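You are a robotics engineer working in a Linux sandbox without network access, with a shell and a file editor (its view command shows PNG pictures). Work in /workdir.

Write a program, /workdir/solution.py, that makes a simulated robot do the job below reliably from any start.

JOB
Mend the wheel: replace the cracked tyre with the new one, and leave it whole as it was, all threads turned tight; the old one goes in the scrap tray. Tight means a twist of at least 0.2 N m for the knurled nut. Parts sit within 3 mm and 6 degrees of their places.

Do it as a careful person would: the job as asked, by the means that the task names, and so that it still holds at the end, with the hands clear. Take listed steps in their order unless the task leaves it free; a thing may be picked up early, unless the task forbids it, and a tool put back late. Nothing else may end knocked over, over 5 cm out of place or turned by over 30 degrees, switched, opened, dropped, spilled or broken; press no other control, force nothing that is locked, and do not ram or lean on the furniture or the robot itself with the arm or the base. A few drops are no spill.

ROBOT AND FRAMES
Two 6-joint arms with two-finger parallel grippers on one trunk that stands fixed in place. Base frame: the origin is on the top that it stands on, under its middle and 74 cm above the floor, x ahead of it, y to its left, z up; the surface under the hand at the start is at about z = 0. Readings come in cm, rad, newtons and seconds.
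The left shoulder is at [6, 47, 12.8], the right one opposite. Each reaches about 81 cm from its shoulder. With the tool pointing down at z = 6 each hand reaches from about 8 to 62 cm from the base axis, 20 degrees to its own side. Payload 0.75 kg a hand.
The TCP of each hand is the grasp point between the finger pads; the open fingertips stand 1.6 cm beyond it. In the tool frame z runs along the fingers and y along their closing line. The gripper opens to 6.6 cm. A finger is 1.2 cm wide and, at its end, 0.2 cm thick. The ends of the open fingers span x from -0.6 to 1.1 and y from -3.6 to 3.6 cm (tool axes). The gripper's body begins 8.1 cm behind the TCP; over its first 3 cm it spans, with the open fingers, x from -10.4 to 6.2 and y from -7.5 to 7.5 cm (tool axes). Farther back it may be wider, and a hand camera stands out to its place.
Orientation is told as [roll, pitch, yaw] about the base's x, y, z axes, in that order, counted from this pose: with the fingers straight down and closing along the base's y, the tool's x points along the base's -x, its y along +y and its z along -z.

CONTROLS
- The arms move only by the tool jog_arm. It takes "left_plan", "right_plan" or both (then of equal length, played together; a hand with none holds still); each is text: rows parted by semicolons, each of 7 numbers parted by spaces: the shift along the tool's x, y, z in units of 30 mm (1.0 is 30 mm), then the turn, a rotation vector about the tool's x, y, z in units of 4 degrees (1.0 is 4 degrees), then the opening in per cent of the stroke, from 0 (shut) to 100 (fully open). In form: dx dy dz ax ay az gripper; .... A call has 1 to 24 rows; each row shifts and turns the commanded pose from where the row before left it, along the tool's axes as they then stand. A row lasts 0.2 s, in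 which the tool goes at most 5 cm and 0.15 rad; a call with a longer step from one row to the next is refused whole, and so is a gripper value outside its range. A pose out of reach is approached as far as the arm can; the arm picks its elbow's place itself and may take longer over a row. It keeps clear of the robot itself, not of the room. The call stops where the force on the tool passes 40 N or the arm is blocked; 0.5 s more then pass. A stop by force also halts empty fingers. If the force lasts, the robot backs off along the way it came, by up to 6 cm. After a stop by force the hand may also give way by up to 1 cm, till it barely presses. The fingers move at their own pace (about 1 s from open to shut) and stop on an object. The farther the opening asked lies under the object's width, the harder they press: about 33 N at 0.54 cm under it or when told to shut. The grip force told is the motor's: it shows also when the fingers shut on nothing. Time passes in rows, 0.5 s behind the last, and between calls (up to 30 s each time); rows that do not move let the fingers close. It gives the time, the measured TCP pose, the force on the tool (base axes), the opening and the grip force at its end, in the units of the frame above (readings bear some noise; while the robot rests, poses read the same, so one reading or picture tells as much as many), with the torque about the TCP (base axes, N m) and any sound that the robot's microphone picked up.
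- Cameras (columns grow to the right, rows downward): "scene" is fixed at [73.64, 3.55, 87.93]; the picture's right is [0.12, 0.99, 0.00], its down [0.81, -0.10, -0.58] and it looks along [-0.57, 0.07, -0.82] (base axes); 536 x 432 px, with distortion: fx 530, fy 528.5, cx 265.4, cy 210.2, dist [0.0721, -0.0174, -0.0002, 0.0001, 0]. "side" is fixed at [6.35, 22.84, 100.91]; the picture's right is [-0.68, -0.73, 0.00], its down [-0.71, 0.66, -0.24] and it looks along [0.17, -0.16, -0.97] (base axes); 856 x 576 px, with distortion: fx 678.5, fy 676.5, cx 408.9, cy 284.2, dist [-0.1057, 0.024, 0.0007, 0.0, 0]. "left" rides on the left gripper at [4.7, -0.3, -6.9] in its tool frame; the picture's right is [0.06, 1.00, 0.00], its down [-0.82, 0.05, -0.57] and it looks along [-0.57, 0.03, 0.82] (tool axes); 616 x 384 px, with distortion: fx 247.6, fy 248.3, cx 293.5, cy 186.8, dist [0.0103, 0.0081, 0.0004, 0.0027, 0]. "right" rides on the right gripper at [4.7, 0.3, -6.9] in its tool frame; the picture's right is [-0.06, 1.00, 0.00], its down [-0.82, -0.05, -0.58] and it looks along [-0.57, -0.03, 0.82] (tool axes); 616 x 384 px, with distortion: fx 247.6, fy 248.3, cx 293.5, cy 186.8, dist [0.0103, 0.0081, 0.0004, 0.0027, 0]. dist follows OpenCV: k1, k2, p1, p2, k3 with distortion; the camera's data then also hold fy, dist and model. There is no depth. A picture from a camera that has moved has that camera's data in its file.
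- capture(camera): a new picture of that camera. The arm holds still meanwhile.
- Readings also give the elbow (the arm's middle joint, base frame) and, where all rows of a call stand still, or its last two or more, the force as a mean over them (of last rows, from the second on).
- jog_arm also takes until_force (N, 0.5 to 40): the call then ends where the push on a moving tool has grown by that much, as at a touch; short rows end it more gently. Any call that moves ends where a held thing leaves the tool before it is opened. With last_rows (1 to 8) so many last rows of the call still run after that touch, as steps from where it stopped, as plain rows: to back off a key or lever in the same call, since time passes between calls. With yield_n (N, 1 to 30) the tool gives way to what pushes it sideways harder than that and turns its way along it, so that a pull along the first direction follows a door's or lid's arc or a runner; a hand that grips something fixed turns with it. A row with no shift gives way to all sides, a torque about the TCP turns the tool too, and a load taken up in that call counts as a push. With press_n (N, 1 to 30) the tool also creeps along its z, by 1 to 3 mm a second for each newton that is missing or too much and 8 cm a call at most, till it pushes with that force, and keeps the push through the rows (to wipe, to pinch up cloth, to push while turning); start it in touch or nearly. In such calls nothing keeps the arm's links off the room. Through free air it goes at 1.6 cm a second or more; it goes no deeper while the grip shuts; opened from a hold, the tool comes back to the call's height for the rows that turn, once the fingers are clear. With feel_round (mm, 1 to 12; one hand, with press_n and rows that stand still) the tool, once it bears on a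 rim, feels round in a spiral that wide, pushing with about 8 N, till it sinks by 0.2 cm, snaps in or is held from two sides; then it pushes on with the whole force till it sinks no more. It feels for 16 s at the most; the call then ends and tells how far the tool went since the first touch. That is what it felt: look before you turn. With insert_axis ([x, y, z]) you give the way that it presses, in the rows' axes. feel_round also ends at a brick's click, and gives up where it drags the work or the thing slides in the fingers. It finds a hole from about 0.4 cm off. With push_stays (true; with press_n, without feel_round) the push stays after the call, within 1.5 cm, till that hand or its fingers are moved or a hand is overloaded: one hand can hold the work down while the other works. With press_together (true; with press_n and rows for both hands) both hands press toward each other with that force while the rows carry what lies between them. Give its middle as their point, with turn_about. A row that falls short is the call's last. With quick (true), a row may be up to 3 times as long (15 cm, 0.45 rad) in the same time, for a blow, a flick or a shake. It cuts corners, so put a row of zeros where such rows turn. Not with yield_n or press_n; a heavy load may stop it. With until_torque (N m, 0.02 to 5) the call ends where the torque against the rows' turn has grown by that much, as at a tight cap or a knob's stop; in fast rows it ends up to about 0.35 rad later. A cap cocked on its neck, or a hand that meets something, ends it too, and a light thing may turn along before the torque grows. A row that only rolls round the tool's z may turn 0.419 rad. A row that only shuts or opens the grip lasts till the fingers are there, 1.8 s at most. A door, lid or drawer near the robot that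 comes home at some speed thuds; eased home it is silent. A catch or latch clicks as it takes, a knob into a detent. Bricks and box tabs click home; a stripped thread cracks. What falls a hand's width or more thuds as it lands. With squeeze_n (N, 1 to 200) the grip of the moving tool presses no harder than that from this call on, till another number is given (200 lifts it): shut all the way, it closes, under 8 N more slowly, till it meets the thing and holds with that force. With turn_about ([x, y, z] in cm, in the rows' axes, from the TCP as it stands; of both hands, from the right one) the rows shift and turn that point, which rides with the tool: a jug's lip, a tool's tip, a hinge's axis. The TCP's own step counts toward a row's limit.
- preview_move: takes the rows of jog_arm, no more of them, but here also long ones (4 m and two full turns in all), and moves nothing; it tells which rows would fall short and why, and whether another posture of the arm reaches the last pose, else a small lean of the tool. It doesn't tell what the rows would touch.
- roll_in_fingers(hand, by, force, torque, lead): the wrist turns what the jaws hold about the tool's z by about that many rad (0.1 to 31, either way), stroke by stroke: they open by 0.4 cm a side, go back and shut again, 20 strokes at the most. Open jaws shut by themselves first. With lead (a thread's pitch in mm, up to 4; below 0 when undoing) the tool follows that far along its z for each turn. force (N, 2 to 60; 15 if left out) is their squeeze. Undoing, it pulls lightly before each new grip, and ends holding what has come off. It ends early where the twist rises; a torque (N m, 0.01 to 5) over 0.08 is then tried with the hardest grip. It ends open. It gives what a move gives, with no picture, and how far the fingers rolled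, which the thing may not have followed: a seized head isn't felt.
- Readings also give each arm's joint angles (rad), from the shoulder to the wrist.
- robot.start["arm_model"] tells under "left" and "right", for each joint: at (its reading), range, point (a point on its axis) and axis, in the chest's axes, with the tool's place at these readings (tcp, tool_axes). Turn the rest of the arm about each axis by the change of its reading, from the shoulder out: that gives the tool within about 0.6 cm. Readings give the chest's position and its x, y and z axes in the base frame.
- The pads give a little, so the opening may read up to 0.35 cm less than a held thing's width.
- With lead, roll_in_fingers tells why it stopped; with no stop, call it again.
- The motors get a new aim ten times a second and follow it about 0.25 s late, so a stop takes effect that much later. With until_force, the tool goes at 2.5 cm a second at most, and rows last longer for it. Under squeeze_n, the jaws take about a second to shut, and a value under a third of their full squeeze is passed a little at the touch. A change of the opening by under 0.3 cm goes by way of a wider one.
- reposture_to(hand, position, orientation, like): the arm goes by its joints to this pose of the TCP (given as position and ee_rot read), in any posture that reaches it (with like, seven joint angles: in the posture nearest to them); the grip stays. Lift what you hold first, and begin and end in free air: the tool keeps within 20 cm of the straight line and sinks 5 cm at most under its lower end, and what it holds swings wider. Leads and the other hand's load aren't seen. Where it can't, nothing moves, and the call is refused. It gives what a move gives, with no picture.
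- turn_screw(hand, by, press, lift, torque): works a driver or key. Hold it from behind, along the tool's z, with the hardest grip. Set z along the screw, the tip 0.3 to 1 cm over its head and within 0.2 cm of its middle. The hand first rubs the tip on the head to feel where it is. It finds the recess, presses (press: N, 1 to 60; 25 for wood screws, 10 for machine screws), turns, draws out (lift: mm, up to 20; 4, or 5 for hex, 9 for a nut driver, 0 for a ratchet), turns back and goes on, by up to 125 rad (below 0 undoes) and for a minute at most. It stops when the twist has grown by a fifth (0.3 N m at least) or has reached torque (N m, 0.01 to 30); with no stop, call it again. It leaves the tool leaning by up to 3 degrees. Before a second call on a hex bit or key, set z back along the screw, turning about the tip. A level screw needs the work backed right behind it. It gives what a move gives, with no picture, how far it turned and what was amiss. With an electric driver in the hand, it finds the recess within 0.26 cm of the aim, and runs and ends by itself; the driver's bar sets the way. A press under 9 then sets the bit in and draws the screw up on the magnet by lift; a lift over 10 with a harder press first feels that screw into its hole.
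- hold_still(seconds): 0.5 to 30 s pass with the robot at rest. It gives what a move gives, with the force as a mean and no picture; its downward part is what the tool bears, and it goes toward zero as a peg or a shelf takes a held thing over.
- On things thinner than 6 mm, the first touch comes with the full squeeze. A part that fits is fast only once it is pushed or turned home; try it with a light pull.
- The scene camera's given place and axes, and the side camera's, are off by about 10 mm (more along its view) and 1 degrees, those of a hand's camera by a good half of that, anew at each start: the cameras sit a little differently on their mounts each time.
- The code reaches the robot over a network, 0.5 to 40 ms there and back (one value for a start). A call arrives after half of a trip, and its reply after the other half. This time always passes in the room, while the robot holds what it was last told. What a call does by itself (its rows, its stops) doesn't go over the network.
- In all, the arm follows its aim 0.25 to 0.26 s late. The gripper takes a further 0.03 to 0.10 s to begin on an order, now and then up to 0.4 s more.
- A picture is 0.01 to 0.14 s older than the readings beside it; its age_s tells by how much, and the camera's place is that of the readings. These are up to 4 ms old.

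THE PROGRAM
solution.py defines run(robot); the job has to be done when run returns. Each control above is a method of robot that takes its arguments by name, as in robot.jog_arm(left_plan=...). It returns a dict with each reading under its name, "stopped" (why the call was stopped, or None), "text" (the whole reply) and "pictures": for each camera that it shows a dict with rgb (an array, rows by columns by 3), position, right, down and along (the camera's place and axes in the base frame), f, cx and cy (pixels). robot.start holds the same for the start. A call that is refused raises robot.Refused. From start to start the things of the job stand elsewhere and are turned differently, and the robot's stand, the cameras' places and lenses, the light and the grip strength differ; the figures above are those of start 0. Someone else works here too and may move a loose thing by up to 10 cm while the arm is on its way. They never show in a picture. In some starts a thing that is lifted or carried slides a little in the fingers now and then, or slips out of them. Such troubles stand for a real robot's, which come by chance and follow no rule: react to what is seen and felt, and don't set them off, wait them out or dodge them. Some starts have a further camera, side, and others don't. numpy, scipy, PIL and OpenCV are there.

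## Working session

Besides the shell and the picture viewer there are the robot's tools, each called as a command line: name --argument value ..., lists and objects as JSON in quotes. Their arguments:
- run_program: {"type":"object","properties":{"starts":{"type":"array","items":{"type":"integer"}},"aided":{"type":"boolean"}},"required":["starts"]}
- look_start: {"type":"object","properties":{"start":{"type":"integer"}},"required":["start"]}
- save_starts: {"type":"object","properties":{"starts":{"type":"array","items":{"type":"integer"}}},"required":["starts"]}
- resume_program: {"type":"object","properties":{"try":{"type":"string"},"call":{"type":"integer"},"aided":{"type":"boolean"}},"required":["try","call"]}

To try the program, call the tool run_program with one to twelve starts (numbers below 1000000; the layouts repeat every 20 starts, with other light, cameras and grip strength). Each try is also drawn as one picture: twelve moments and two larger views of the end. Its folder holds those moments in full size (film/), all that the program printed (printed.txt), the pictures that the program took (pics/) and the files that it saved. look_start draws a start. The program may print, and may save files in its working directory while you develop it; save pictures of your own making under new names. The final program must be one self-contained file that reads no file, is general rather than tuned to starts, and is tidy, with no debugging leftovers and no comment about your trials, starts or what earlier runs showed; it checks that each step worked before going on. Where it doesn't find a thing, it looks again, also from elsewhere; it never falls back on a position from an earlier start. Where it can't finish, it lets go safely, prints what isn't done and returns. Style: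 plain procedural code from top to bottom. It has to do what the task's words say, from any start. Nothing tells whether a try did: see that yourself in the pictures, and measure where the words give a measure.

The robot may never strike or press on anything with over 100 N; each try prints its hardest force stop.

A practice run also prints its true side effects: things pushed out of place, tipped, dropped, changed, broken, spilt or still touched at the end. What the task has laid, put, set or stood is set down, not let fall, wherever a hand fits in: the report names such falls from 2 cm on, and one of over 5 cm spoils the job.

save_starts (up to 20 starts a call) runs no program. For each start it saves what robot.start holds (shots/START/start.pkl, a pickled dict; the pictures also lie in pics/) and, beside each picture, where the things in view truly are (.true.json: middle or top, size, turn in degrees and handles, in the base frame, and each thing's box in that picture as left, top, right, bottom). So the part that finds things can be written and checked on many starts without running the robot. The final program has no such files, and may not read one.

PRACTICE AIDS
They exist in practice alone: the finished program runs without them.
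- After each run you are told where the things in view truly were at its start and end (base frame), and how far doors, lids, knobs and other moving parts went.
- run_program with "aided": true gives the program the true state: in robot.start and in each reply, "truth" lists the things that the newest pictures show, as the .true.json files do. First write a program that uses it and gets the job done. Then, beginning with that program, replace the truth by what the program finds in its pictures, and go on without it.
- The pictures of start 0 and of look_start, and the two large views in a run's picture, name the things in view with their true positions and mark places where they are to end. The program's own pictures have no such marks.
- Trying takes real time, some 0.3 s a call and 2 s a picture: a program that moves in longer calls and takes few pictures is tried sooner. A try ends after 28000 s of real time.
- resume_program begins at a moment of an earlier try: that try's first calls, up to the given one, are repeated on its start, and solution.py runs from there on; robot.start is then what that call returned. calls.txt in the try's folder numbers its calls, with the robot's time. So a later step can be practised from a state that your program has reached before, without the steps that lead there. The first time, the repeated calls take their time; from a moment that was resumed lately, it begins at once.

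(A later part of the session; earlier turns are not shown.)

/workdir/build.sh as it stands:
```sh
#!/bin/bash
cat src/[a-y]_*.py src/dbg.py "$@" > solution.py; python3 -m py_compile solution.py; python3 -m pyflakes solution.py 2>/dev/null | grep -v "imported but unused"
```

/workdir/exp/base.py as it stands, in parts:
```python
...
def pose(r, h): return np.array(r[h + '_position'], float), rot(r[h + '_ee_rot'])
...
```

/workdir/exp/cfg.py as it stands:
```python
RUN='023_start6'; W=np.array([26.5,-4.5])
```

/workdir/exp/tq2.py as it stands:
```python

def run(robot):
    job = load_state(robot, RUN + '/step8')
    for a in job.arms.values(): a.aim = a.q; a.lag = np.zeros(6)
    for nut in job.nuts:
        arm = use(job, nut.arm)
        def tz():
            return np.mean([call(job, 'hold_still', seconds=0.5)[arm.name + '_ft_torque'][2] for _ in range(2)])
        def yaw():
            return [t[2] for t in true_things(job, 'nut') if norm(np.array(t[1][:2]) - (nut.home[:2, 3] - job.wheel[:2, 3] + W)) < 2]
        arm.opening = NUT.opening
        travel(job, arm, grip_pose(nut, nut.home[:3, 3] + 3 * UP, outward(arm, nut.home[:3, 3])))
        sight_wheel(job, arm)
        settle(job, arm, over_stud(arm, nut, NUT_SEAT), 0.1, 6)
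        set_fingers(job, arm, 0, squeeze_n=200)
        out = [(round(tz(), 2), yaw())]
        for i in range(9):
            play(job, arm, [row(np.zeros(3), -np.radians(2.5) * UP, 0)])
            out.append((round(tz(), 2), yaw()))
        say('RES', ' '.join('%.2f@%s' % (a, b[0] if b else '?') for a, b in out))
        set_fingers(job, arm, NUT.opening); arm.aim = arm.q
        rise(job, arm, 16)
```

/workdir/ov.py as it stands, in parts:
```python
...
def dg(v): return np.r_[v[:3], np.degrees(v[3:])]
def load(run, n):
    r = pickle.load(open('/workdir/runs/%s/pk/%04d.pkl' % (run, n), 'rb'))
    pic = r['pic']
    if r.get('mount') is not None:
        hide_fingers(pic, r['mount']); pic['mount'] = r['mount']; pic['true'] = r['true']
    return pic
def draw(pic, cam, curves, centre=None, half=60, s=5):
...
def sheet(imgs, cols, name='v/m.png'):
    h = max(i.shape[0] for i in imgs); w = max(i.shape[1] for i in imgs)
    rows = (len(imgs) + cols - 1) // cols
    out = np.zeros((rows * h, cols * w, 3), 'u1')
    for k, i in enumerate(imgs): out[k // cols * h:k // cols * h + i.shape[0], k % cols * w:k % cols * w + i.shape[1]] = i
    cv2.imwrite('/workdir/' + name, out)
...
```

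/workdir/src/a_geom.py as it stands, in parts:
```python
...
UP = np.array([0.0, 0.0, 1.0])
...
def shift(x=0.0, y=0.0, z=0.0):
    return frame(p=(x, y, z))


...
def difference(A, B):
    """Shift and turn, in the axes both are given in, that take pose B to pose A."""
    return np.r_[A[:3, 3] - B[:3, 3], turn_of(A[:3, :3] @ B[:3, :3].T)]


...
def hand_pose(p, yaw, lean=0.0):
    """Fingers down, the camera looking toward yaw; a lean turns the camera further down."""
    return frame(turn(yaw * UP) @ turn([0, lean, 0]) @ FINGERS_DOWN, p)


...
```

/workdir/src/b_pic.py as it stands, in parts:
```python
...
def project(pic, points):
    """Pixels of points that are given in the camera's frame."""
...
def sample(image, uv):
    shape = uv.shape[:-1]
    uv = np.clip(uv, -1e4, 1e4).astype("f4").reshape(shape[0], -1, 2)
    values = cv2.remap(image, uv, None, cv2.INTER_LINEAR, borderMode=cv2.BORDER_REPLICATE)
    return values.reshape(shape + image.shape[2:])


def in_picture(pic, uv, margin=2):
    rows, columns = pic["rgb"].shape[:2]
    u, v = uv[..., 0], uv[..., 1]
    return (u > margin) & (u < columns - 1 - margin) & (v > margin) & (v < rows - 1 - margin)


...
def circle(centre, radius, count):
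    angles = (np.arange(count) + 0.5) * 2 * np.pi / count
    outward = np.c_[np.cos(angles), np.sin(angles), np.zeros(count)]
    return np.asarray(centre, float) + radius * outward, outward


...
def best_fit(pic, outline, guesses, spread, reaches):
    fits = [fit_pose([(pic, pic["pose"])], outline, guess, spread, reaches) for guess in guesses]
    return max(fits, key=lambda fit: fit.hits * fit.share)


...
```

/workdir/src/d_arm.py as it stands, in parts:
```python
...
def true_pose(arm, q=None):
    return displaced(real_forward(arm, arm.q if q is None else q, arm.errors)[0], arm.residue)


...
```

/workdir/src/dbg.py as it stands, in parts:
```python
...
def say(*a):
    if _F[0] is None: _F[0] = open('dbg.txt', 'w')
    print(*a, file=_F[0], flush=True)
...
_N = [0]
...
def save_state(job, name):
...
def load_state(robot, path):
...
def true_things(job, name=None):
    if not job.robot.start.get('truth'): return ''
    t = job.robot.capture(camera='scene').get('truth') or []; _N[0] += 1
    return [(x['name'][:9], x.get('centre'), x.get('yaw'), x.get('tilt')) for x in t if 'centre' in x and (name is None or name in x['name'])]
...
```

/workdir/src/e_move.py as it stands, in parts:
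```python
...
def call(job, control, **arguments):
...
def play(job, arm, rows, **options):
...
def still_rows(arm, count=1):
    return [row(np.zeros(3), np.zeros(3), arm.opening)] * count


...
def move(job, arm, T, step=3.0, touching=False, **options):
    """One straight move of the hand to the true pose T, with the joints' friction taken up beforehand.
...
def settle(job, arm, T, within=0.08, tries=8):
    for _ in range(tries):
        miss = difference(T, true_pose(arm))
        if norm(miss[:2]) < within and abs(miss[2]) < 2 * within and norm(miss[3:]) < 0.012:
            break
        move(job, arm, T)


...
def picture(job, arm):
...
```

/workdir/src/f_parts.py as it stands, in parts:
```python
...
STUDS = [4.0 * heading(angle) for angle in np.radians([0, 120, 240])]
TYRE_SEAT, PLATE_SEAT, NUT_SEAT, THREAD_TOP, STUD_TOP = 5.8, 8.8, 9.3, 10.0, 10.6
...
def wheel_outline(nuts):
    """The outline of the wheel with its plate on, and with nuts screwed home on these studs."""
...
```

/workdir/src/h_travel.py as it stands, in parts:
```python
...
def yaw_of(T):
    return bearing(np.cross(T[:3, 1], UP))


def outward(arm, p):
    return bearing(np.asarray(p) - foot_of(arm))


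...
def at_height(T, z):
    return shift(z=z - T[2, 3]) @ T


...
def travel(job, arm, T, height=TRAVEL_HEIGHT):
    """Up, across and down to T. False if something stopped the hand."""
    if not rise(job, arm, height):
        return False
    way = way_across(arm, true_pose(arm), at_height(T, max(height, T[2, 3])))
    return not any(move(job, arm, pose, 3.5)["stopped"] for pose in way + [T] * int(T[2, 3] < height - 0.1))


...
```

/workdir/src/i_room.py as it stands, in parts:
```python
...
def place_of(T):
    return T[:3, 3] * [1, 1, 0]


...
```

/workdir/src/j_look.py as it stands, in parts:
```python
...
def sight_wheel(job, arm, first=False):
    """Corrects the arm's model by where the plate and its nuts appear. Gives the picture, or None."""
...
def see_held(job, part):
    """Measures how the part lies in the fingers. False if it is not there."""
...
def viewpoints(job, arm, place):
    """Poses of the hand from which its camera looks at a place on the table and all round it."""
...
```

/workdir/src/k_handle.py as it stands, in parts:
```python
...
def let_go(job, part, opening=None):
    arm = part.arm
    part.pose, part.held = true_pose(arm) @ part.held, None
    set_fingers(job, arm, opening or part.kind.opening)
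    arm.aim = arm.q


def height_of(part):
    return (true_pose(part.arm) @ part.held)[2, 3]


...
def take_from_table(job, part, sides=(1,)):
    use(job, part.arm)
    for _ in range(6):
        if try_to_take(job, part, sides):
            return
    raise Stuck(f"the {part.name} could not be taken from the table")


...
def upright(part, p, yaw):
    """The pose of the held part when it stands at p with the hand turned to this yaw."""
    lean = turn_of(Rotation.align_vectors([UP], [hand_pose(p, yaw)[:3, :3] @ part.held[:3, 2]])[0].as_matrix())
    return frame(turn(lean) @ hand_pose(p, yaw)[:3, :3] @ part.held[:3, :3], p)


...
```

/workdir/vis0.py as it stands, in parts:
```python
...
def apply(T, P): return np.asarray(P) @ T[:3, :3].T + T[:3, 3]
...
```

```bash
cd /workdir && grep -E "RES|Error" runs/024_start6/dbg.txt | cut -c1-200; grep -E "^   turned|TIGHT" runs/023_start6/dbg.txt | sed -E 's/\(\[[-0-9., ]+\], //g' | cut -c1-120 | awk 'NR<=10'; grep -B14 -m1 TIGHT runs/023_start6/dbg.txt | cut -c1-150
```

```text
RES 0.00@47.0 -0.18@48.0 -0.22@49.0 -0.20@52.0 -0.16@54.0 -0.13@57.0 -0.10@60.0 -0.07@62.0 -0.07@65.0 -0.05@68.0
RES -0.06@66.0 -0.25@67.0 -0.15@70.0 -0.14@72.0 -0.09@75.0 -0.12@77.0 -0.06@80.0 -0.06@83.0 -0.06@85.0 -0.05@88.0
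RES -0.02@57.0 -0.18@58.0 -0.14@58.0 -0.16@59.0 -0.25@60.0 -0.26@62.0 -0.18@65.0 -0.16@67.0 -0.14@70.0 -0.09@73.0
   turned 0.43 [-81.0, 0)]
   turned 1.30 [-35.0, 0)]
   turned 2.16 [12.0, 0)]
   turned 3.04 [59.0, 0)]
   turned 3.90 [105.0, 0)]
   turned 4.77 [153.0, 0)]
   turned 5.64 [-161.0, 0)]
   turned 6.05 [59.0, 0)]
   TIGHT [0.25 0.25 0.31 0.26 0.35 0.28 0.31 0.27 0.3  0.27] 0.05 [47.0, 0)]
   turned 0.43 [47.0, 0), -74.0, 0)]
#308 t=515.8 jog_ r [32.86 -4.69 12.15] yaw 74.7 lean [-0.2 -0.2] F [0.  1.8 1.7] T [-0.12, -0.21, -0.12] gap 2.51 33.2 {'squeeze_n': 200, 'until_torq
   turned 6.05 [([30.5, -4.5, 10.7], 59.0, 0)]
#310 t=517.5 jog_ r [32.82 -4.76 12.15] yaw 151.6 lean [-0.3 -0.5] F [-1.9 -3.5 -1.3] T [0.16, 0.0, -0.03] gap 4.42 0.1  
#311 t=518.6 jog_ r [32.87 -4.67 12.13] yaw 151.9 lean [-0.1 -0.3] F [ 0.  -0.2 -0.3] T [-0.06, 0.07, -0.01] gap 2.59 33.4 {'squeeze_n': 200} 
#312 t=519.5 jog_ r [32.87 -4.68 12.13] yaw 148.4 lean [-0.2 -0.2] F [-1.  -0.5  0.6] T [0.0, 0.05, 0.3] gap 2.59 33.2  
#313 t=520.5 jog_ r [32.87 -4.68 12.13] yaw 145.9 lean [-0.1 -0.3] F [ 0.  -1.9  0.2] T [0.01, 0.03, 0.3] gap 2.59 33.0  
#314 t=521.4 jog_ r [32.87 -4.68 12.13] yaw 143.3 lean [-0.1 -0.3] F [-0.2 -3.1  0.5] T [0.04, 0.04, 0.36] gap 2.59 33.0  
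#315 t=522.4 hold r [32.87 -4.68 12.13] yaw 142.9 lean [-0.1 -0.4] F [-1.6 -3.1 -0.6] T [0.21, -0.14, 0.31] gap 2.59 32.8 {'seconds': 0.5} 
#316 t=523.3 jog_ r [32.85 -4.66 12.13] yaw 140.2 lean [-0.1 -0.3] F [0.2 0.3 0.1] T [-0.04, 0.0, 0.4] gap 2.6 32.8  
#317 t=524.3 hold r [32.85 -4.66 12.13] yaw 139.9 lean [-0.1 -0.3] F [-0.8 -2.4 -0.2] T [0.18, -0.05, 0.33] gap 2.59 33.2 {'seconds': 0.5} 
#318 t=525.3 jog_ r [32.82 -4.63 12.13] yaw 137.7 lean [-0.2 -0.3] F [0.2 0.  0.3] T [-0.11, 0.0, 0.36] gap 2.59 32.8  
#319 t=526.3 hold r [32.82 -4.63 12.13] yaw 137.2 lean [-0.2 -0.4] F [ 0.4  0.4 -0.4] T [0.08, -0.1, 0.32] gap 2.59 32.8 {'seconds': 0.5} 
#320 t=527.2 jog_ r [32.78 -4.59 12.13] yaw 134.5 lean [-0.1 -0.3] F [ 1.4  3.2 -1.5] T [-0.11, 0.04, 0.35] gap 2.59 33.4  
#321 t=528.2 jog_ r [32.75 -4.55 12.13] yaw 131.5 lean [-0.2 -0.2] F [2.1 3.  0.7] T [-0.11, 0.04, 0.32] gap 2.58 32.9  
   TIGHT [0.25 0.25 0.31 0.26 0.35 0.28 0.31 0.27 0.3  0.27] 0.05 [([30.5, -4.5, 10.7], 47.0, 0)]
```

```bash
cd /workdir && sed -i "s#/step8#/' + STEP + '#" exp/tq2.py && echo "RUN='023_start6'; STEP='step1'; W=np.array([26.5,-4.5])" > exp/cfg.py; ./build.sh exp/cfg.py exp/tq2.py; grep "STATE step1" runs/023_start6/dbg.txt
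```

```text
STATE step1 after call 24
```

resume_program --try "023_start6" --call 24 --aided true

```text
start 6: the program ran to its end; ended at 135 s after 144 calls; force stops 0; side effects: none; picture: runs/025_start6/film.png
truly, at the start (base frame, cm): new tyre middle [25.6, -27.2, 1.5], turned -141.0 degrees; clamp plate middle [26.5, -4.5, 9.9], turned -90.0 degrees; knurled nut middle [30.5, -4.5, 10.7], turned -90.0 degrees; knurled nut middle [24.5, -1.0, 10.7], turned -90.0 degrees; knurled nut middle [24.5, -8.0, 10.7], turned -90.0 degrees; cracked tyre middle [26.5, -4.5, 7.3], turned -90.0 degrees; scrap top [29.0, 23.5, 0.4], turned -90.0 degrees; scrap tray middle [29.0, 23.5, 1.5], turned -90.0 degrees; leaflet middle [56.0, -10.0, 13.3], turned -87.0 degrees
truly, at the end (base frame, cm): new tyre middle [25.6, -27.2, 1.5], turned -141.0 degrees; clamp plate middle [26.5, -4.5, 9.9], turned -90.0 degrees; knurled nut middle [30.5, -4.5, 10.7], turned -68.0 degrees; knurled nut middle [24.5, -1.0, 10.7], turned -66.0 degrees; knurled nut middle [24.5, -8.0, 10.7], turned -68.0 degrees; cracked tyre middle [26.5, -4.5, 7.3], turned -90.0 degrees; scrap top [29.0, 23.5, 0.4], turned -90.0 degrees; scrap tray middle [29.0, 23.5, 1.5], turned -90.0 degrees; leaflet middle [56.0, -10.0, 13.3], turned -87.0 degrees
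```

```bash
cd /workdir && grep -E "RES|Error" runs/025_start6/dbg.txt | cut -c1-200
```

```text
RES -0.04@-90.0 -0.08@-88.0 -0.06@-85.0 -0.07@-83.0 -0.03@-80.0 -0.06@-78.0 -0.04@-75.0 -0.06@-73.0 -0.06@-70.0 -0.04@-68.0
RES -0.06@-90.0 -0.08@-87.0 -0.07@-85.0 -0.06@-82.0 -0.05@-80.0 -0.04@-77.0 -0.06@-74.0 -0.03@-72.0 -0.04@-69.0 -0.02@-66.0
RES 0.06@-90.0 -0.08@-88.0 -0.05@-86.0 -0.06@-83.0 -0.04@-81.0 -0.04@-78.0 -0.06@-76.0 -0.02@-73.0 -0.06@-71.0 -0.03@-68.0
```

```bash
cd /workdir && awk '/STATE nut_over0/,/turned/' runs/023_start1/dbg.txt | grep -v picture | grep -B1 -E "until_force|MISSED|held" | grep -v "^--" | sed -E "s/t=[0-9.]+ jog_ //; s/\{.*\}//; s/stopped in row ([0-9]+).*/STOP\1/; s/, \('knurled n', \[[0-9.]+, [-0-9.]+, 1.4\].*//" | cut -c1-130; echo; awk '/STATE nut_over1/,/turned/' runs/023_start8/dbg.txt | grep -v picture | grep -B1 -E "until_force|MISSED|held" | grep -v "^--" | sed -E "s/t=[0-9.]+ jog_ //; s/\{.*\}//; s/stopped in row ([0-9]+).*/STOP\1/; s/, \('knurled n', \[[0-9.]+, [-0-9.]+, 1.4\].*//" | cut -c1-130 | head -14; grep -h "see nut" runs/023_*/dbg.txt | awk '$0 ~ / 9\.| 8\./' | cut -c1-70
```

```text
#259 r [32.85 -5.98 13.55] yaw 55.1 lean [0.5 0.7] F [5.4 7.3 1.5] T [-0.1, 0.07, -0.01] gap 2.54 33.1  
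#260 r [32.75 -5.96 12.89] yaw 55.1 lean [0.3 0.4] F [-4.2 -5.5 -3.3] T [0.14, -0.09, -0.02] gap 2.54 33.2  STOP7
#261 r [32.75 -5.96 12.88] yaw 55.1 lean [0.2 0.3] F [-0.4  0.9 -1.5] T [0.18, -0.18, -0.02] gap 2.54 33.1  STOP3
   MISSED [('knurled n', [35.5, -4.5, 11.4], 75.0, 0)
#265 r [32.78 -5.84 13.49] yaw 55.4 lean [0.5 0.6] F [3.4 5.  1.4] T [-0.13, 0.06, 0.04] gap 2.53 32.7  
#266 r [32.77 -5.91 13.68] yaw 55.4 lean [0.2 0.5] F [-4.4 -5.1 -0.5] T [0.12, -0.03, 0.01] gap 2.54 33.1  STOP3
   MISSED [('knurled n', [35.5, -4.5, 12.3], 75.0, 0)
#269 r [32.76 -5.9  13.52] yaw 54.9 lean [0.1 0.2] F [-2.7 -3.7 -0.2] T [-0.01, -0.01, 0.01] gap 2.54 32.5  
#270 r [32.74 -5.94 13.43] yaw 55.3 lean [0.1 0.2] F [-4.1 -3.3 -2.2] T [0.08, -0.1, -0.04] gap 2.54 32.7  STOP4
   MISSED [('knurled n', [35.5, -4.5, 12.0], 75.0, 1)
#275 r [32.77 -5.82 13.63] yaw 55.4 lean [0.3 0.6] F [ 1.   1.  -1.7] T [0.01, -0.03, -0.06] gap 2.54 33.0  
#276 r [32.78 -5.84 13.13] yaw 55.4 lean [0.3 0.6] F [-0.2 -0.3 -0.6] T [0.08, -0.1, 0.01] gap 2.54 32.3  STOP5
#277 r [32.73 -5.95 13.34] yaw 55.4 lean [0.2 0.2] F [1.7 1.  1. ] T [-0.13, 0.03, 0.0] gap 2.54 32.3  STOP1
   MISSED [('knurled n', [35.5, -4.5, 11.9], 75.0, 1)
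#284 r [32.87 -5.8  13.62] yaw 55.3 lean [0.5 0.8] F [ 4.8  4.6 -0.4] T [-0.14, 0.08, 0.0] gap 2.54 33.1  
#285 r [32.79 -5.92 13.63] yaw 55.2 lean [0.3 0.4] F [-3.6 -5.3 -1.7] T [0.14, -0.08, 0.0] gap 2.54 32.5  STOP3
   MISSED [('knurled n', [35.5, -4.5, 12.2], 75.0, 1)
   held nut 48 0.74 [ 0.07  0.02 -0.02 -0.3   1.8   0.01] tilt 2.5

#317 r [23.32 -0.34 13.23] yaw 68.8 lean [0.5 0.8] F [3.6 7.6 0.8] T [-0.08, 0.0, 0.02] gap 2.59 33.0  
#318 r [23.37 -0.41 12.64] yaw 68.8 lean [0.3 0.8] F [ 1.2  2.8 -0.2] T [0.07, -0.01, -0.02] gap 2.59 33.1  STOP6
#319 r [23.37 -0.41 12.65] yaw 68.8 lean [0.3 0.8] F [ 0.1  1.  -4.6] T [0.21, 0.03, -0.03] gap 2.59 33.0  STOP4
   MISSED [('knurled n', [30.5, -4.5, 10.7], -84.0, 0), ('knurled n', [24.5, -1.0, 11.4], 99.0, 0)
#326 r [23.4  -0.13 13.57] yaw 68.8 lean [0.5 1.7] F [3.8 7.5 0.3] T [-0.07, 0.07, -0.02] gap 2.59 33.0  
#327 r [23.34 -0.39 13.34] yaw 68.8 lean [0.5 1.1] F [-2.9 -5.  -2.4] T [0.11, -0.03, 0.0] gap 2.59 33.4  STOP5
#328 r [23.35 -0.38 12.64] yaw 68.8 lean [0.2 0.3] F [-0.7 -0.1 -1.8] T [0.11, -0.02, -0.03] gap 2.59 33.3  STOP5
#329 r [23.33 -0.42 12.66] yaw 68.8 lean [ 0.1 -0. ] F [ 0.2  1.7 -0.4] T [-0.08, 0.02, 0.04] gap 2.59 33.7  STOP2
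   MISSED [('knurled n', [30.5, -4.5, 10.7], -84.0, 0), ('knurled n', [24.5, -1.1, 11.5], 100.0, 0)
#332 r [23.35 -0.38 13.31] yaw 68.8 lean [0.4 0.9] F [ 0.9  1.8 -1.8] T [0.06, -0.08, 0.01] gap 2.59 33.6  
#333 r [23.35 -0.41 12.64] yaw 68.9 lean [0.6 0.9] F [ 0.1 -0.1 -1.7] T [0.13, -0.06, 0.0] gap 2.59 32.6  STOP6
#334 r [23.33 -0.46 12.66] yaw 68.7 lean [0.3 0.6] F [ 0.7 -0.6 -2.1] T [0.19, -0.13, 0.01] gap 2.59 32.6  STOP4
   MISSED [('knurled n', [30.5, -4.5, 10.7], -84.0, 0), ('knurled n', [24.5, -1.1, 11.5], 99.0, 0)
#341 r [23.32 -0.49 13.32] yaw 68.9 lean [0.5 0.4] F [ 0.4  0.9 -2.3] T [0.12, -0.04, -0.01] gap 2.59 33.4  
   see nut 89 1.00 [32.86 -5.78  9.52  0.07 -0.09 -0.29]
   see nut 85 0.96 [26.88 -2.33  9.5  -0.01  0.07 -0.29]
   see nut 89 1.00 [26.8  -9.26  9.47  0.1  -0.02 -0.29]
   see nut 88 1.00 [28.06 -0.83  9.33 -0.    0.18 -1.04]
   see nut 80 0.89 [22.02 -4.23  9.42 -0.1   0.15 -1.04]
   see nut 98 1.00 [22.02  2.7   9.41 -0.14  1.11 -1.04]
   see nut 86 0.96 [31.22  3.68  9.37  0.23  0.15 -0.58]
   see nut 89 1.00 [25.27  7.23  9.36  0.25  0.16 -0.58]
   see nut 96 1.00 [25.3   0.29  9.37 -0.8  -0.69 -0.58]
   see nut 93 0.97 [30.56 -3.17  9.35 -0.69 -0.52 -1.73]
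   see nut 95 0.98 [24.44 -6.47  9.35 -0.77 -0.46 -1.73]
   see nut 96 1.00 [24.57  0.5   9.35  0.01  0.67 -1.73]
   see nut 98 1.00 [19.3  -5.57  9.41 -0.61 -0.59 -0.28]
   see nut 93 0.96 [13.28 -8.99  9.4  -0.42 -0.54 -0.28]
   see nut 94 0.97 [13.18 -2.06  9.28  0.26  0.85 -0.28]
   see nut 93 0.97 [32.9  -4.73  9.48 -0.44 -0.4   1.12]
   see nut 92 0.97 [26.95 -8.32  9.46 -0.82 -0.22  1.12]
   see nut 89 1.00 [26.72 -1.32  9.37  0.2   0.02  1.12]
   see nut 79 0.89 [27.31  5.56  9.38 -0.01  0.2  -0.49]
   see nut 91 0.99 [21.33  9.14  9.31  0.08  0.42 -0.49]
   see nut 89 1.00 [21.36  2.23  9.36 -0.08  0.02 -0.49]
   see nut 97 1.00 [29.5  -3.76  9.38 -0.63 -0.66  0.75]
   see nut 94 0.97 [23.45 -0.33  9.39 -0.78 -0.67  0.75]
   see nut 93 0.99 [23.52 -7.29  9.41 -0.57 -0.5   0.75]
```

```bash
cd /workdir && cat ov.py; grep -B2 "STATE nut_over" runs/023_start1/dbg.txt | grep picture;  grep -B2 "STATE plate_over" runs/023_start1/dbg.txt | grep picture; grep -B1 "held new tyre" runs/023_start1/dbg.txt | grep picture
```

```text
"""offline helpers: load the library and recorded pictures, draw overlays"""
import pickle, glob, os
src = ''.join(open(f).read() for f in sorted(glob.glob('/workdir/src/[a-y]_*.py')))
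exec(src)
np.set_printoptions(precision=3, suppress=True, linewidth=200)
def DEBUG(*a): pass
def say(*a): print(*a)
def dg(v): return np.r_[v[:3], np.degrees(v[3:])]
def load(run, n):
    r = pickle.load(open('/workdir/runs/%s/pk/%04d.pkl' % (run, n), 'rb'))
    pic = r['pic']
    if r.get('mount') is not None:
        hide_fingers(pic, r['mount']); pic['mount'] = r['mount']; pic['true'] = r['true']
    return pic
def draw(pic, cam, curves, centre=None, half=60, s=5):
    img = cv2.resize(pic['rgb'][..., ::-1], None, fx=s, fy=s, interpolation=cv2.INTER_CUBIC)
    for pts, col in curves:
        uv = (project(pic, apply(inv(cam), pts)) + .5) * s - .5
        for u, v in uv:
            if abs(u) < 1e4 and abs(v) < 1e4: cv2.circle(img, (int(round(u)), int(round(v))), 1, col, -1)
    if centre is not None:
        u, v = (project(pic, apply(inv(cam), np.array(centre, float)[None]))[0] * s).astype(int)
        P = 2000; img = cv2.copyMakeBorder(img, P, P, P, P, cv2.BORDER_CONSTANT)
        u, v = np.clip(u, -1000, 616 * s + 1000), np.clip(v, -1000, 384 * s + 1000)
        img = img[P + v - half * s:P + v + half * s, P + u - half * s:P + u + half * s]
    return img
def sheet(imgs, cols, name='v/m.png'):
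    h = max(i.shape[0] for i in imgs); w = max(i.shape[1] for i in imgs)
    rows = (len(imgs) + cols - 1) // cols
    out = np.zeros((rows * h, cols * w, 3), 'u1')
    for k, i in enumerate(imgs): out[k // cols * h:k // cols * h + i.shape[0], k % cols * w:k % cols * w + i.shape[1]] = i
    cv2.imwrite('/workdir/' + name, out)
G, Y, C = (0, 255, 0), (0, 255, 255), (255, 255, 0)
#253 picture right
#338 picture right
#404 picture right
#229 picture right
#207 picture right
#211 picture right
```

```bash
cd /workdir && python3 - <<'E'
exec(open('ov.py').read())
ims=[]
for n in (253,404,229,211):
    pic=load('023_start1',n)
    im=pic['rgb'][...,::-1]
    ims.append(im)
sheet(ims,2)
E
```

```text
(no output)
```

View /workdir/v/m.png

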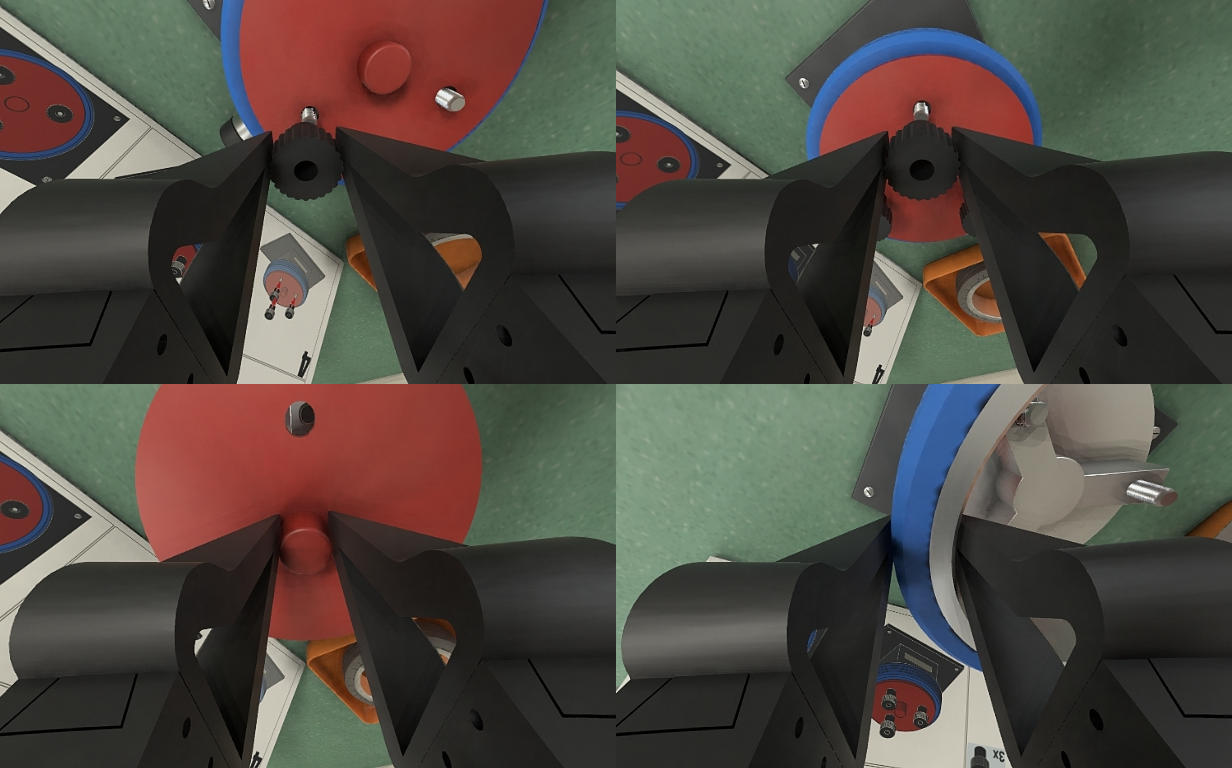

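```bash
cd /workdir && cat > exp/fr.py <<'E'

def run(robot):
    job = load_state(robot, '023_start1/nut_over0')
    nut = [n for n in job.nuts if n.held is not None][0]
    arm = nut.arm; stud = place_of(nut.home)
    def tr(): return [t[1:] for t in true_things(job, 'nut') if t[1][2] > 5]
    sight_wheel(job, arm)
    goal = upright(nut, stud + THREAD_TOP * UP, outward(arm, stud))
    for off in ([0, 0], [0.25, 0], [0, 0.25], [-0.3, -0.2], [0.1, -0.35], [0, 0]):
        g = shift(*off) @ goal
        settle(job, arm, at_height(g, STUD_TOP + 0.5) @ inv(nut.held), 0.06, 5)
        move(job, arm, shift(z=-0.2) @ g @ inv(nut.held), 0.25, True, until_force=20)
        say('RES', off, 'down', height_of(nut), tr())
        t0 = job.reply['clock']
        r = play(job, arm, still_rows(arm, 4), press_n=8, feel_round=4)
        arm.aim = arm.q; arm.lag = np.zeros(6)
        say('RES   felt', r['clock'] - t0, height_of(nut), tr(), r['stopped'], [l for l in r['text'].split('\n') if not l.startswith(('clock', 'left', 'right', 'chest'))])
        see_held(job, nut)
E
./build.sh exp/fr.py; grep "STATE nut_over0" runs/023_start1/dbg.txt
```

```text
STATE nut_over0 after call 253
```

resume_program --try "023_start1" --call 253 --aided true

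```text
start 1: the program ran to its end; ended at 547 s after 55 calls; force stops 0; side effects: wh nut0 is still touched; picture: runs/026_start1/film.png
truly, at the start (base frame, cm): new tyre middle [20.4, -26.5, 1.5], turned 7.0 degrees; clamp plate middle [31.5, -4.5, 9.9], turned -90.0 degrees; knurled nut middle [35.5, -4.5, 10.7], turned -90.0 degrees; knurled nut middle [29.5, -1.0, 10.7], turned -90.0 degrees; knurled nut middle [29.5, -8.0, 10.7], turned -90.0 degrees; cracked tyre middle [31.5, -4.5, 7.3], turned -90.0 degrees; scrap top [34.0, 23.5, 0.4], turned -90.0 degrees; scrap tray middle [34.0, 23.5, 1.5], turned -90.0 degrees; leaflet middle [57.3, -2.2, 13.3], turned -83.0 degrees
truly, at the end (base frame, cm): new tyre middle [31.6, -4.5, 7.3], turned -23.0 degrees; clamp plate middle [31.5, -4.5, 9.9], turned -89.0 degrees; knurled nut middle [35.8, -3.4, 11.9], turned 89.0 degrees; knurled nut middle [43.0, -49.7, 1.4], turned 26.0 degrees; knurled nut middle [32.9, -25.6, 1.4], turned 50.0 degrees; cracked tyre middle [34.1, 23.3, 1.9], turned -107.0 degrees; scrap top [34.1, 23.4, 0.4], turned -90.0 degrees; leaflet middle [57.3, -2.2, 13.3], turned -83.0 degrees; scrap tray middle [34.1, 23.4, 1.5], turned -90.0 degrees
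```

```bash
cd /workdir && grep -E "RES|Error|wheel|held" runs/026_start1/dbg.txt | cut -c1-520
```

```text
   wheel 46 0.72 [ 0.06 -0.02 -0.12  0.02 -0.04  0.  ]
RES [0, 0] down 10.625111691329877 [([35.5, -4.4, 11.9], 76.0, 1)]
RES   felt 17.100000000000023 10.075493040844325 [([35.5, -4.5, 11.4], 73.0, 0)] None ['the right tool went since the first touch: [-0.01, -0.01, -0.06]']
   held nut 57 0.88 [ 0.09  0.02 -0.05 -0.33  2.41  0.01] tilt 3.1
RES [0.25, 0] down 10.654351517281086 [([35.9, -4.4, 12.0], 72.0, 2)]
#269 t=460.8 jog_ r [33.12 -5.56 12.67] yaw 54.5 lean [2.7 3. ] F [0.8 1.8 4.2] T [-0.09, 0.0, -0.01] gap 2.52 34.0 {'press_n': 8, 'feel_round': 4} the right tool went since the first touch: [-0.09, 0.26, -0.52] | stopped in row 4 (right hand): it sank and bears again, or is held from two sides; the commanded pose is now the measured one
RES   felt 12.300000000000011 10.15428668410306 [([35.7, -4.2, 11.5], 71.0, 16)] stopped in row 4 (right hand): it sank and bears again, or is held from two sides; the commanded pose is now the measured one ['the right tool went since the first touch: [-0.09, 0.26, -0.52]', 'stopped in row 4 (right hand): it sank and bears again, or is held from two sides; the commanded pose is now the measured one']
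   held nut 16 0.24 [ 0.02  0.01  0.2  -0.23  2.31  0.01] tilt 5.4
   held nut 67 0.86 [ 0.56  0.03 -0.17 -1.   17.36  0.25] tilt 20.5
RES [0, 0.25] down 10.589811023129927 [([35.6, -4.0, 12.0], 71.0, 3)]
RES   felt 16.799999999999955 10.357633318149887 [([35.7, -3.4, 11.8], 71.0, 13)] None ['the right tool went since the first touch: [0.18, 0.57, -0.22]']
   held nut 24 0.30 [ 0.15  0.04  0.02  1.23  1.44 -0.49] tilt 21.9
   held nut 57 0.67 [ 0.37 -0.01 -0.26  0.55 14.17 -0.39] tilt 34.6
RES [-0.3, -0.2] down 10.092438326441316 [([35.5, -4.5, 11.4], 70.0, 0)]
RES   felt 16.80000000000001 10.01410692870434 [([35.5, -4.5, 11.4], 70.0, 0)] None ['the right tool went since the first touch: [0.01, 0.02, -0.05]']
   held nut 65 0.76 [ 0.01 -0.02 -0.07 -0.14  0.88  0.08] tilt 35.5
RES [0.1, -0.35] down 10.647069265724822 [([35.9, -4.5, 12.0], 71.0, 2)]
#299 t=524.3 jog_ r [34.43 -4.23 11.25] yaw 55.4 lean [20.1 27.5] F [-0.8 -0.3  4.1] T [-0.15, 0.11, 0.04] gap 2.46 33.0 {'press_n': 8, 'feel_round': 4} the right tool went since the first touch: [1.46, 2.09, -1.57] | stopped in row 4 (right hand): it sank and bears again, or is held from two sides; the commanded pose is now the measured one
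RES   felt 7.899999999999977 9.037833001493215 [([37.2, -2.5, 10.8], 78.0, 52)] stopped in row 4 (right hand): it sank and bears again, or is held from two sides; the commanded pose is now the measured one ['the right tool went since the first touch: [1.46, 2.09, -1.57]', 'stopped in row 4 (right hand): it sank and bears again, or is held from two sides; the commanded pose is now the measured one']
   held nut 15 0.18 [ 0.23 -0.06 -0.02  0.15  0.58 -0.12] tilt 36.0
   held nut 26 0.36 [ -0.45  -0.08  -0.29   1.61 -21.25  -0.75] tilt 14.2
RES [0, 0] down 10.159210972446033 [([35.4, -4.2, 11.9], 78.0, 53)]
#306 t=546.6 jog_ r [32.95 -5.19 12.21] yaw 55.7 lean [19.4 27.7] F [0.  0.1 2.4] T [-0.16, 0.07, 0.02] gap 2.46 33.2 {'press_n': 8, 'feel_round': 4} the right tool went since the first touch: [0.39, 0.78, -0.18] | stopped in row 4 (right hand): it sank and bears again, or is held from two sides; the commanded pose is now the measured one
RES   felt 17.399999999999977 9.99833178329457 [([35.8, -3.4, 11.9], 89.0, 67)] stopped in row 4 (right hand): it sank and bears again, or is held from two sides; the commanded pose is now the measured one ['the right tool went since the first touch: [0.39, 0.78, -0.18]', 'stopped in row 4 (right hand): it sank and bears again, or is held from two sides; the commanded pose is now the measured one']
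   held nut 22 0.25 [-0.13 -0.04 -0.06 -1.69 -1.47  1.23] tilt 34.1
   held nut 30 0.39 [ -0.54  -0.11  -0.05   0.51 -17.75  -0.28] tilt 17.7
```

```bash
cd /workdir && cat >> ov.py <<'E'
def state(path):
    class U(pickle.Unpickler):
        def find_class(self, m, n):
            return super().find_class(m, n)
        def persistent_load(self, k): return globals()[k]
    return SimpleNamespace(**U(open('/workdir/runs/' + path + '.pkl', 'rb')).load())
E
python3 - <<'E'
exec(open('ov.py').read())
for s in range(1,9):
    j=state('023_start%d/step7'%s)
    print(s,[ (n.pose[:3,3]-n.home[:3,3]).round(2) for n in j.nuts],'plate',dg(difference(j.plate.pose,j.plate.home)).round(2),'tyre',(j.new_tyre.pose[:3,3]-j.new_tyre.home[:3,3]).round(2))
E
for s in 1 2 3 4 5 6 7 8; do awk '/STATE plate_over/,/STATE step6/' runs/023_start$s/dbg.txt | grep -c "^\[('clamp"; done | tr '\n' ' '; for s in 1 2 3 4 5 6 7 8; do awk '/===== fit the new/,/STATE step5/' runs/023_start$s/dbg.txt | grep -c "until_force"; done | tr '\n' ' '
```

```text
1 [array([0.04, 0.02, 0.22]), array([ 0.03, -0.02,  0.2 ]), array([-0.01, -0.02,  0.17])] plate [-0.07 -0.01  0.2  -0.3   0.12  0.17] tyre [0.07 0.   0.22]
2 [array([-0.01,  0.01,  0.03]), array([-0.11, -0.03,  0.11]), array([ 0.01, -0.03,  0.12])] plate [ 0.02  0.08 -0.01 -0.12 -0.06  0.18] tyre [-0.1   0.01 -0.08]
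3 [array([-0.08, -0.03,  0.07]), array([-0.07, -0.01,  0.06]), array([ 0.03, -0.02,  0.07])] plate [-0.07 -0.06 -0.01  0.29  0.16 -0.38] tyre [-0.05  0.03 -0.09]
4 [array([ 0.04, -0.04,  0.05]), array([-0.05, -0.02,  0.05]), array([ 0.03, -0.06,  0.05])] plate [-0.02  0.08 -0.01 -0.21  0.19 -0.37] tyre [-0.04  0.12 -0.06]
5 [array([ 0.09, -0.06,  0.11]), array([-0.05, -0.04, -0.02]), array([ 0.1 , -0.04,  0.1 ])] plate [ 0.03  0.05  0.   -0.31  0.19 -0.02] tyre [-0.07  0.09  0.02]
6 [array([ 0.06, -0.07,  0.18]), array([-0.06,  0.  ,  0.07]), array([ 0.03, -0.07,  0.16])] plate [ 0.03  0.09  0.06 -0.24  0.16  0.07] tyre [-0.07  0.11  0.01]
7 [array([-0.08, -0.08,  0.08]), array([-0.08, -0.02,  0.01]), array([ 0.01, -0.  ,  0.06])] plate [ 0.01 -0.08 -0.02  0.27  0.12  0.03] tyre [-0.02  0.    0.07]
8 [array([ 0.08, -0.05,  0.08]), array([ 0.07, -0.  ,  0.09]), array([ 0.05, -0.04,  0.11])] plate [-0.1  -0.03  0.08 -0.44  0.22 -0.16] tyre [0.02 0.13 0.11]
0 0 0 0 0 0 0 0 2 2 2 2 2 2 2 2 
```

```bash
cd /workdir && python3 - <<'E'
exec(open('ov.py').read())
j=state('023_start1/step7')
ims=[]
for n,ks in ((253,(0,1,2)),(338,(0,1,2))):
    pic=load('023_start1',n); cam=pic['true']@pic['mount']; pic['pose']=cam
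    fit=best_fit(pic,wheel_outline([]),[j.wheel],[0.4,0.4,0.4,.02,.02,.02],(10,6,3,2,2)); W=fit.pose
    print(fit.hits,fit.share,dg(difference(W,j.wheel)))
    for k in ks:
        c=apply(W,STUDS[k]+10*UP)
        uv=project(pic,apply(inv(cam),c[None]))[0]
        if not in_picture(pic,uv) or sample(pic['hidden'],uv[None,None])[0,0]: continue
        cur=[(apply(W,circle(STUDS[k]+z*UP,r,24)[0]),col) for z,r,col in ((10.6,0.33,G),(10.0,0.4,Y),(9.3,0.5,C))]
        ims.append(draw(pic,cam,cur,c,24,8))
sheet(ims,4)
E
```

```text
45 0.7142857142857143 [-0.066  0.021  0.131 -0.062  0.032  0.   ]
42 0.6268656716417911 [-0.081  0.036  0.068 -0.005 -0.006 -0.   ]
```

View /workdir/v/m.png

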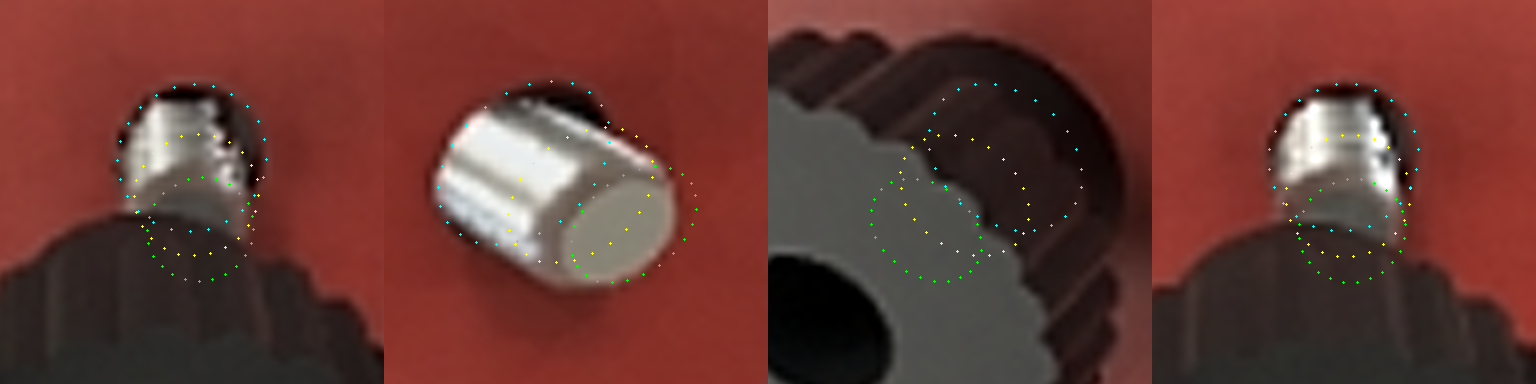

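```bash
cd /workdir && cat > exp/dr.py <<'E'

def run(robot):
    job = load_state(robot, RUN + '/step6')
    for nut, (h, lean) in zip(job.nuts, DROPS):
        arm = nut.arm
        take_from_table(job, nut)
        p = true_pose(arm)
        move(job, arm, hand_pose(p[:3, 3] + h * UP, yaw_of(p), lean))
        let_go(job, nut)
        r = call(job, 'hold_still', seconds=3)
        travel(job, arm, viewpoints(job, arm, place_of(p))[0])
        picture(job, arm)
        t = robot.capture(camera=arm.name)['truth']; _N[0] += 1
        say('RES', h, lean, p[:3, 3], [x for x in t if 'nut' in x['name']])
    save_state(job, 'dropped')
E
echo "RUN='023_start1'; DROPS=[(3,0),(7,0),(5,0.4)]" > exp/cfg.py; ./build.sh exp/cfg.py exp/dr.py; grep "STATE step6" runs/023_start1/dbg.txt
```

```text
STATE step6 after call 237
```

resume_program --try "023_start1" --call 237 --aided true

```text
start 1: the program ran to its end; ended at 458 s after 53 calls; force stops 0; side effects: wh nut1 on the floor; picture: runs/027_start1/film.png
truly, at the start (base frame, cm): new tyre middle [20.4, -26.5, 1.5], turned 7.0 degrees; clamp plate middle [31.5, -4.5, 9.9], turned -90.0 degrees; knurled nut middle [35.5, -4.5, 10.7], turned -90.0 degrees; knurled nut middle [29.5, -1.0, 10.7], turned -90.0 degrees; knurled nut middle [29.5, -8.0, 10.7], turned -90.0 degrees; cracked tyre middle [31.5, -4.5, 7.3], turned -90.0 degrees; scrap top [34.0, 23.5, 0.4], turned -90.0 degrees; scrap tray middle [34.0, 23.5, 1.5], turned -90.0 degrees; leaflet middle [57.3, -2.2, 13.3], turned -83.0 degrees
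truly, at the end (base frame, cm): new tyre middle [31.6, -4.5, 7.3], turned -23.0 degrees; clamp plate middle [31.4, -4.5, 9.9], turned -90.0 degrees; knurled nut middle [50.1, -40.5, 1.3], turned 2.0 degrees; knurled nut middle [64.5, -67.3, -72.8], turned 21.0 degrees; knurled nut middle [32.0, -26.1, 1.4], turned 49.0 degrees; cracked tyre middle [34.1, 23.3, 1.9], turned -107.0 degrees; scrap top [34.1, 23.4, 0.4], turned -90.0 degrees; scrap tray middle [34.1, 23.4, 1.5], turned -90.0 degrees; leaflet middle [57.3, -2.2, 13.3], turned -83.0 degrees
```

```bash
cd /workdir && grep -E "RES|Error|STATE" runs/027_start1/dbg.txt | cut -c1-700; grep -B1 RES runs/027_start1/dbg.txt | grep picture
```

```text
RES 3 0 [ 48.16 -44.09   2.82] [{'name': 'knurled nut', 'centre': [50.1, -40.5, 1.3], 'size': [2.7, 2.7, 2.7], 'yaw': 2.0, 'tilt': 90, 'foot_top_z': [-0.3, 3.0]}, {'name': 'knurled nut', 'centre': [43.0, -49.7, 1.4], 'size': [2.7, 2.7, 2.7], 'yaw': 26.0, 'tilt': 0, 'foot_top_z': [0.0, 2.7]}, {'name': 'knurled nut', 'centre': [32.9, -25.6, 1.4], 'size': [2.7, 2.7, 2.7], 'yaw': 50.0, 'tilt': 0, 'foot_top_z': [0.0, 2.7]}]
RES 7 0 [ 39.96 -50.96   2.47] [{'name': 'knurled nut', 'centre': [50.1, -40.5, 1.3], 'size': [2.7, 2.7, 2.7], 'yaw': 2.0, 'tilt': 90, 'foot_top_z': [-0.3, 3.0]}, {'name': 'knurled nut', 'centre': [64.5, -67.3, -72.8], 'size': [2.7, 2.7, 2.7], 'yaw': 21.0, 'tilt': 74, 'foot_top_z': [-75.0, -70.6]}, {'name': 'knurled nut', 'centre': [32.9, -25.6, 1.4], 'size': [2.7, 2.7, 2.7], 'yaw': 50.0, 'tilt': 0, 'foot_top_z': [0.0, 2.7]}]
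RES 5 0.4 [ 29.95 -26.92   2.61] [{'name': 'knurled nut', 'centre': [50.1, -40.5, 1.3], 'size': [2.7, 2.7, 2.7], 'yaw': 2.0, 'tilt': 90, 'foot_top_z': [-0.3, 3.0]}, {'name': 'knurled nut', 'centre': [64.5, -67.3, -72.8], 'size': [2.7, 2.7, 2.7], 'yaw': 21.0, 'tilt': 74, 'foot_top_z': [-75.0, -70.6]}, {'name': 'knurled nut', 'centre': [32.0, -26.1, 1.4], 'size': [2.7, 2.7, 2.7], 'yaw': 49.0, 'tilt': 0, 'foot_top_z': [0.0, 2.7]}]
STATE dropped after call 290
#256 picture right
#272 picture right
#289 picture right
```

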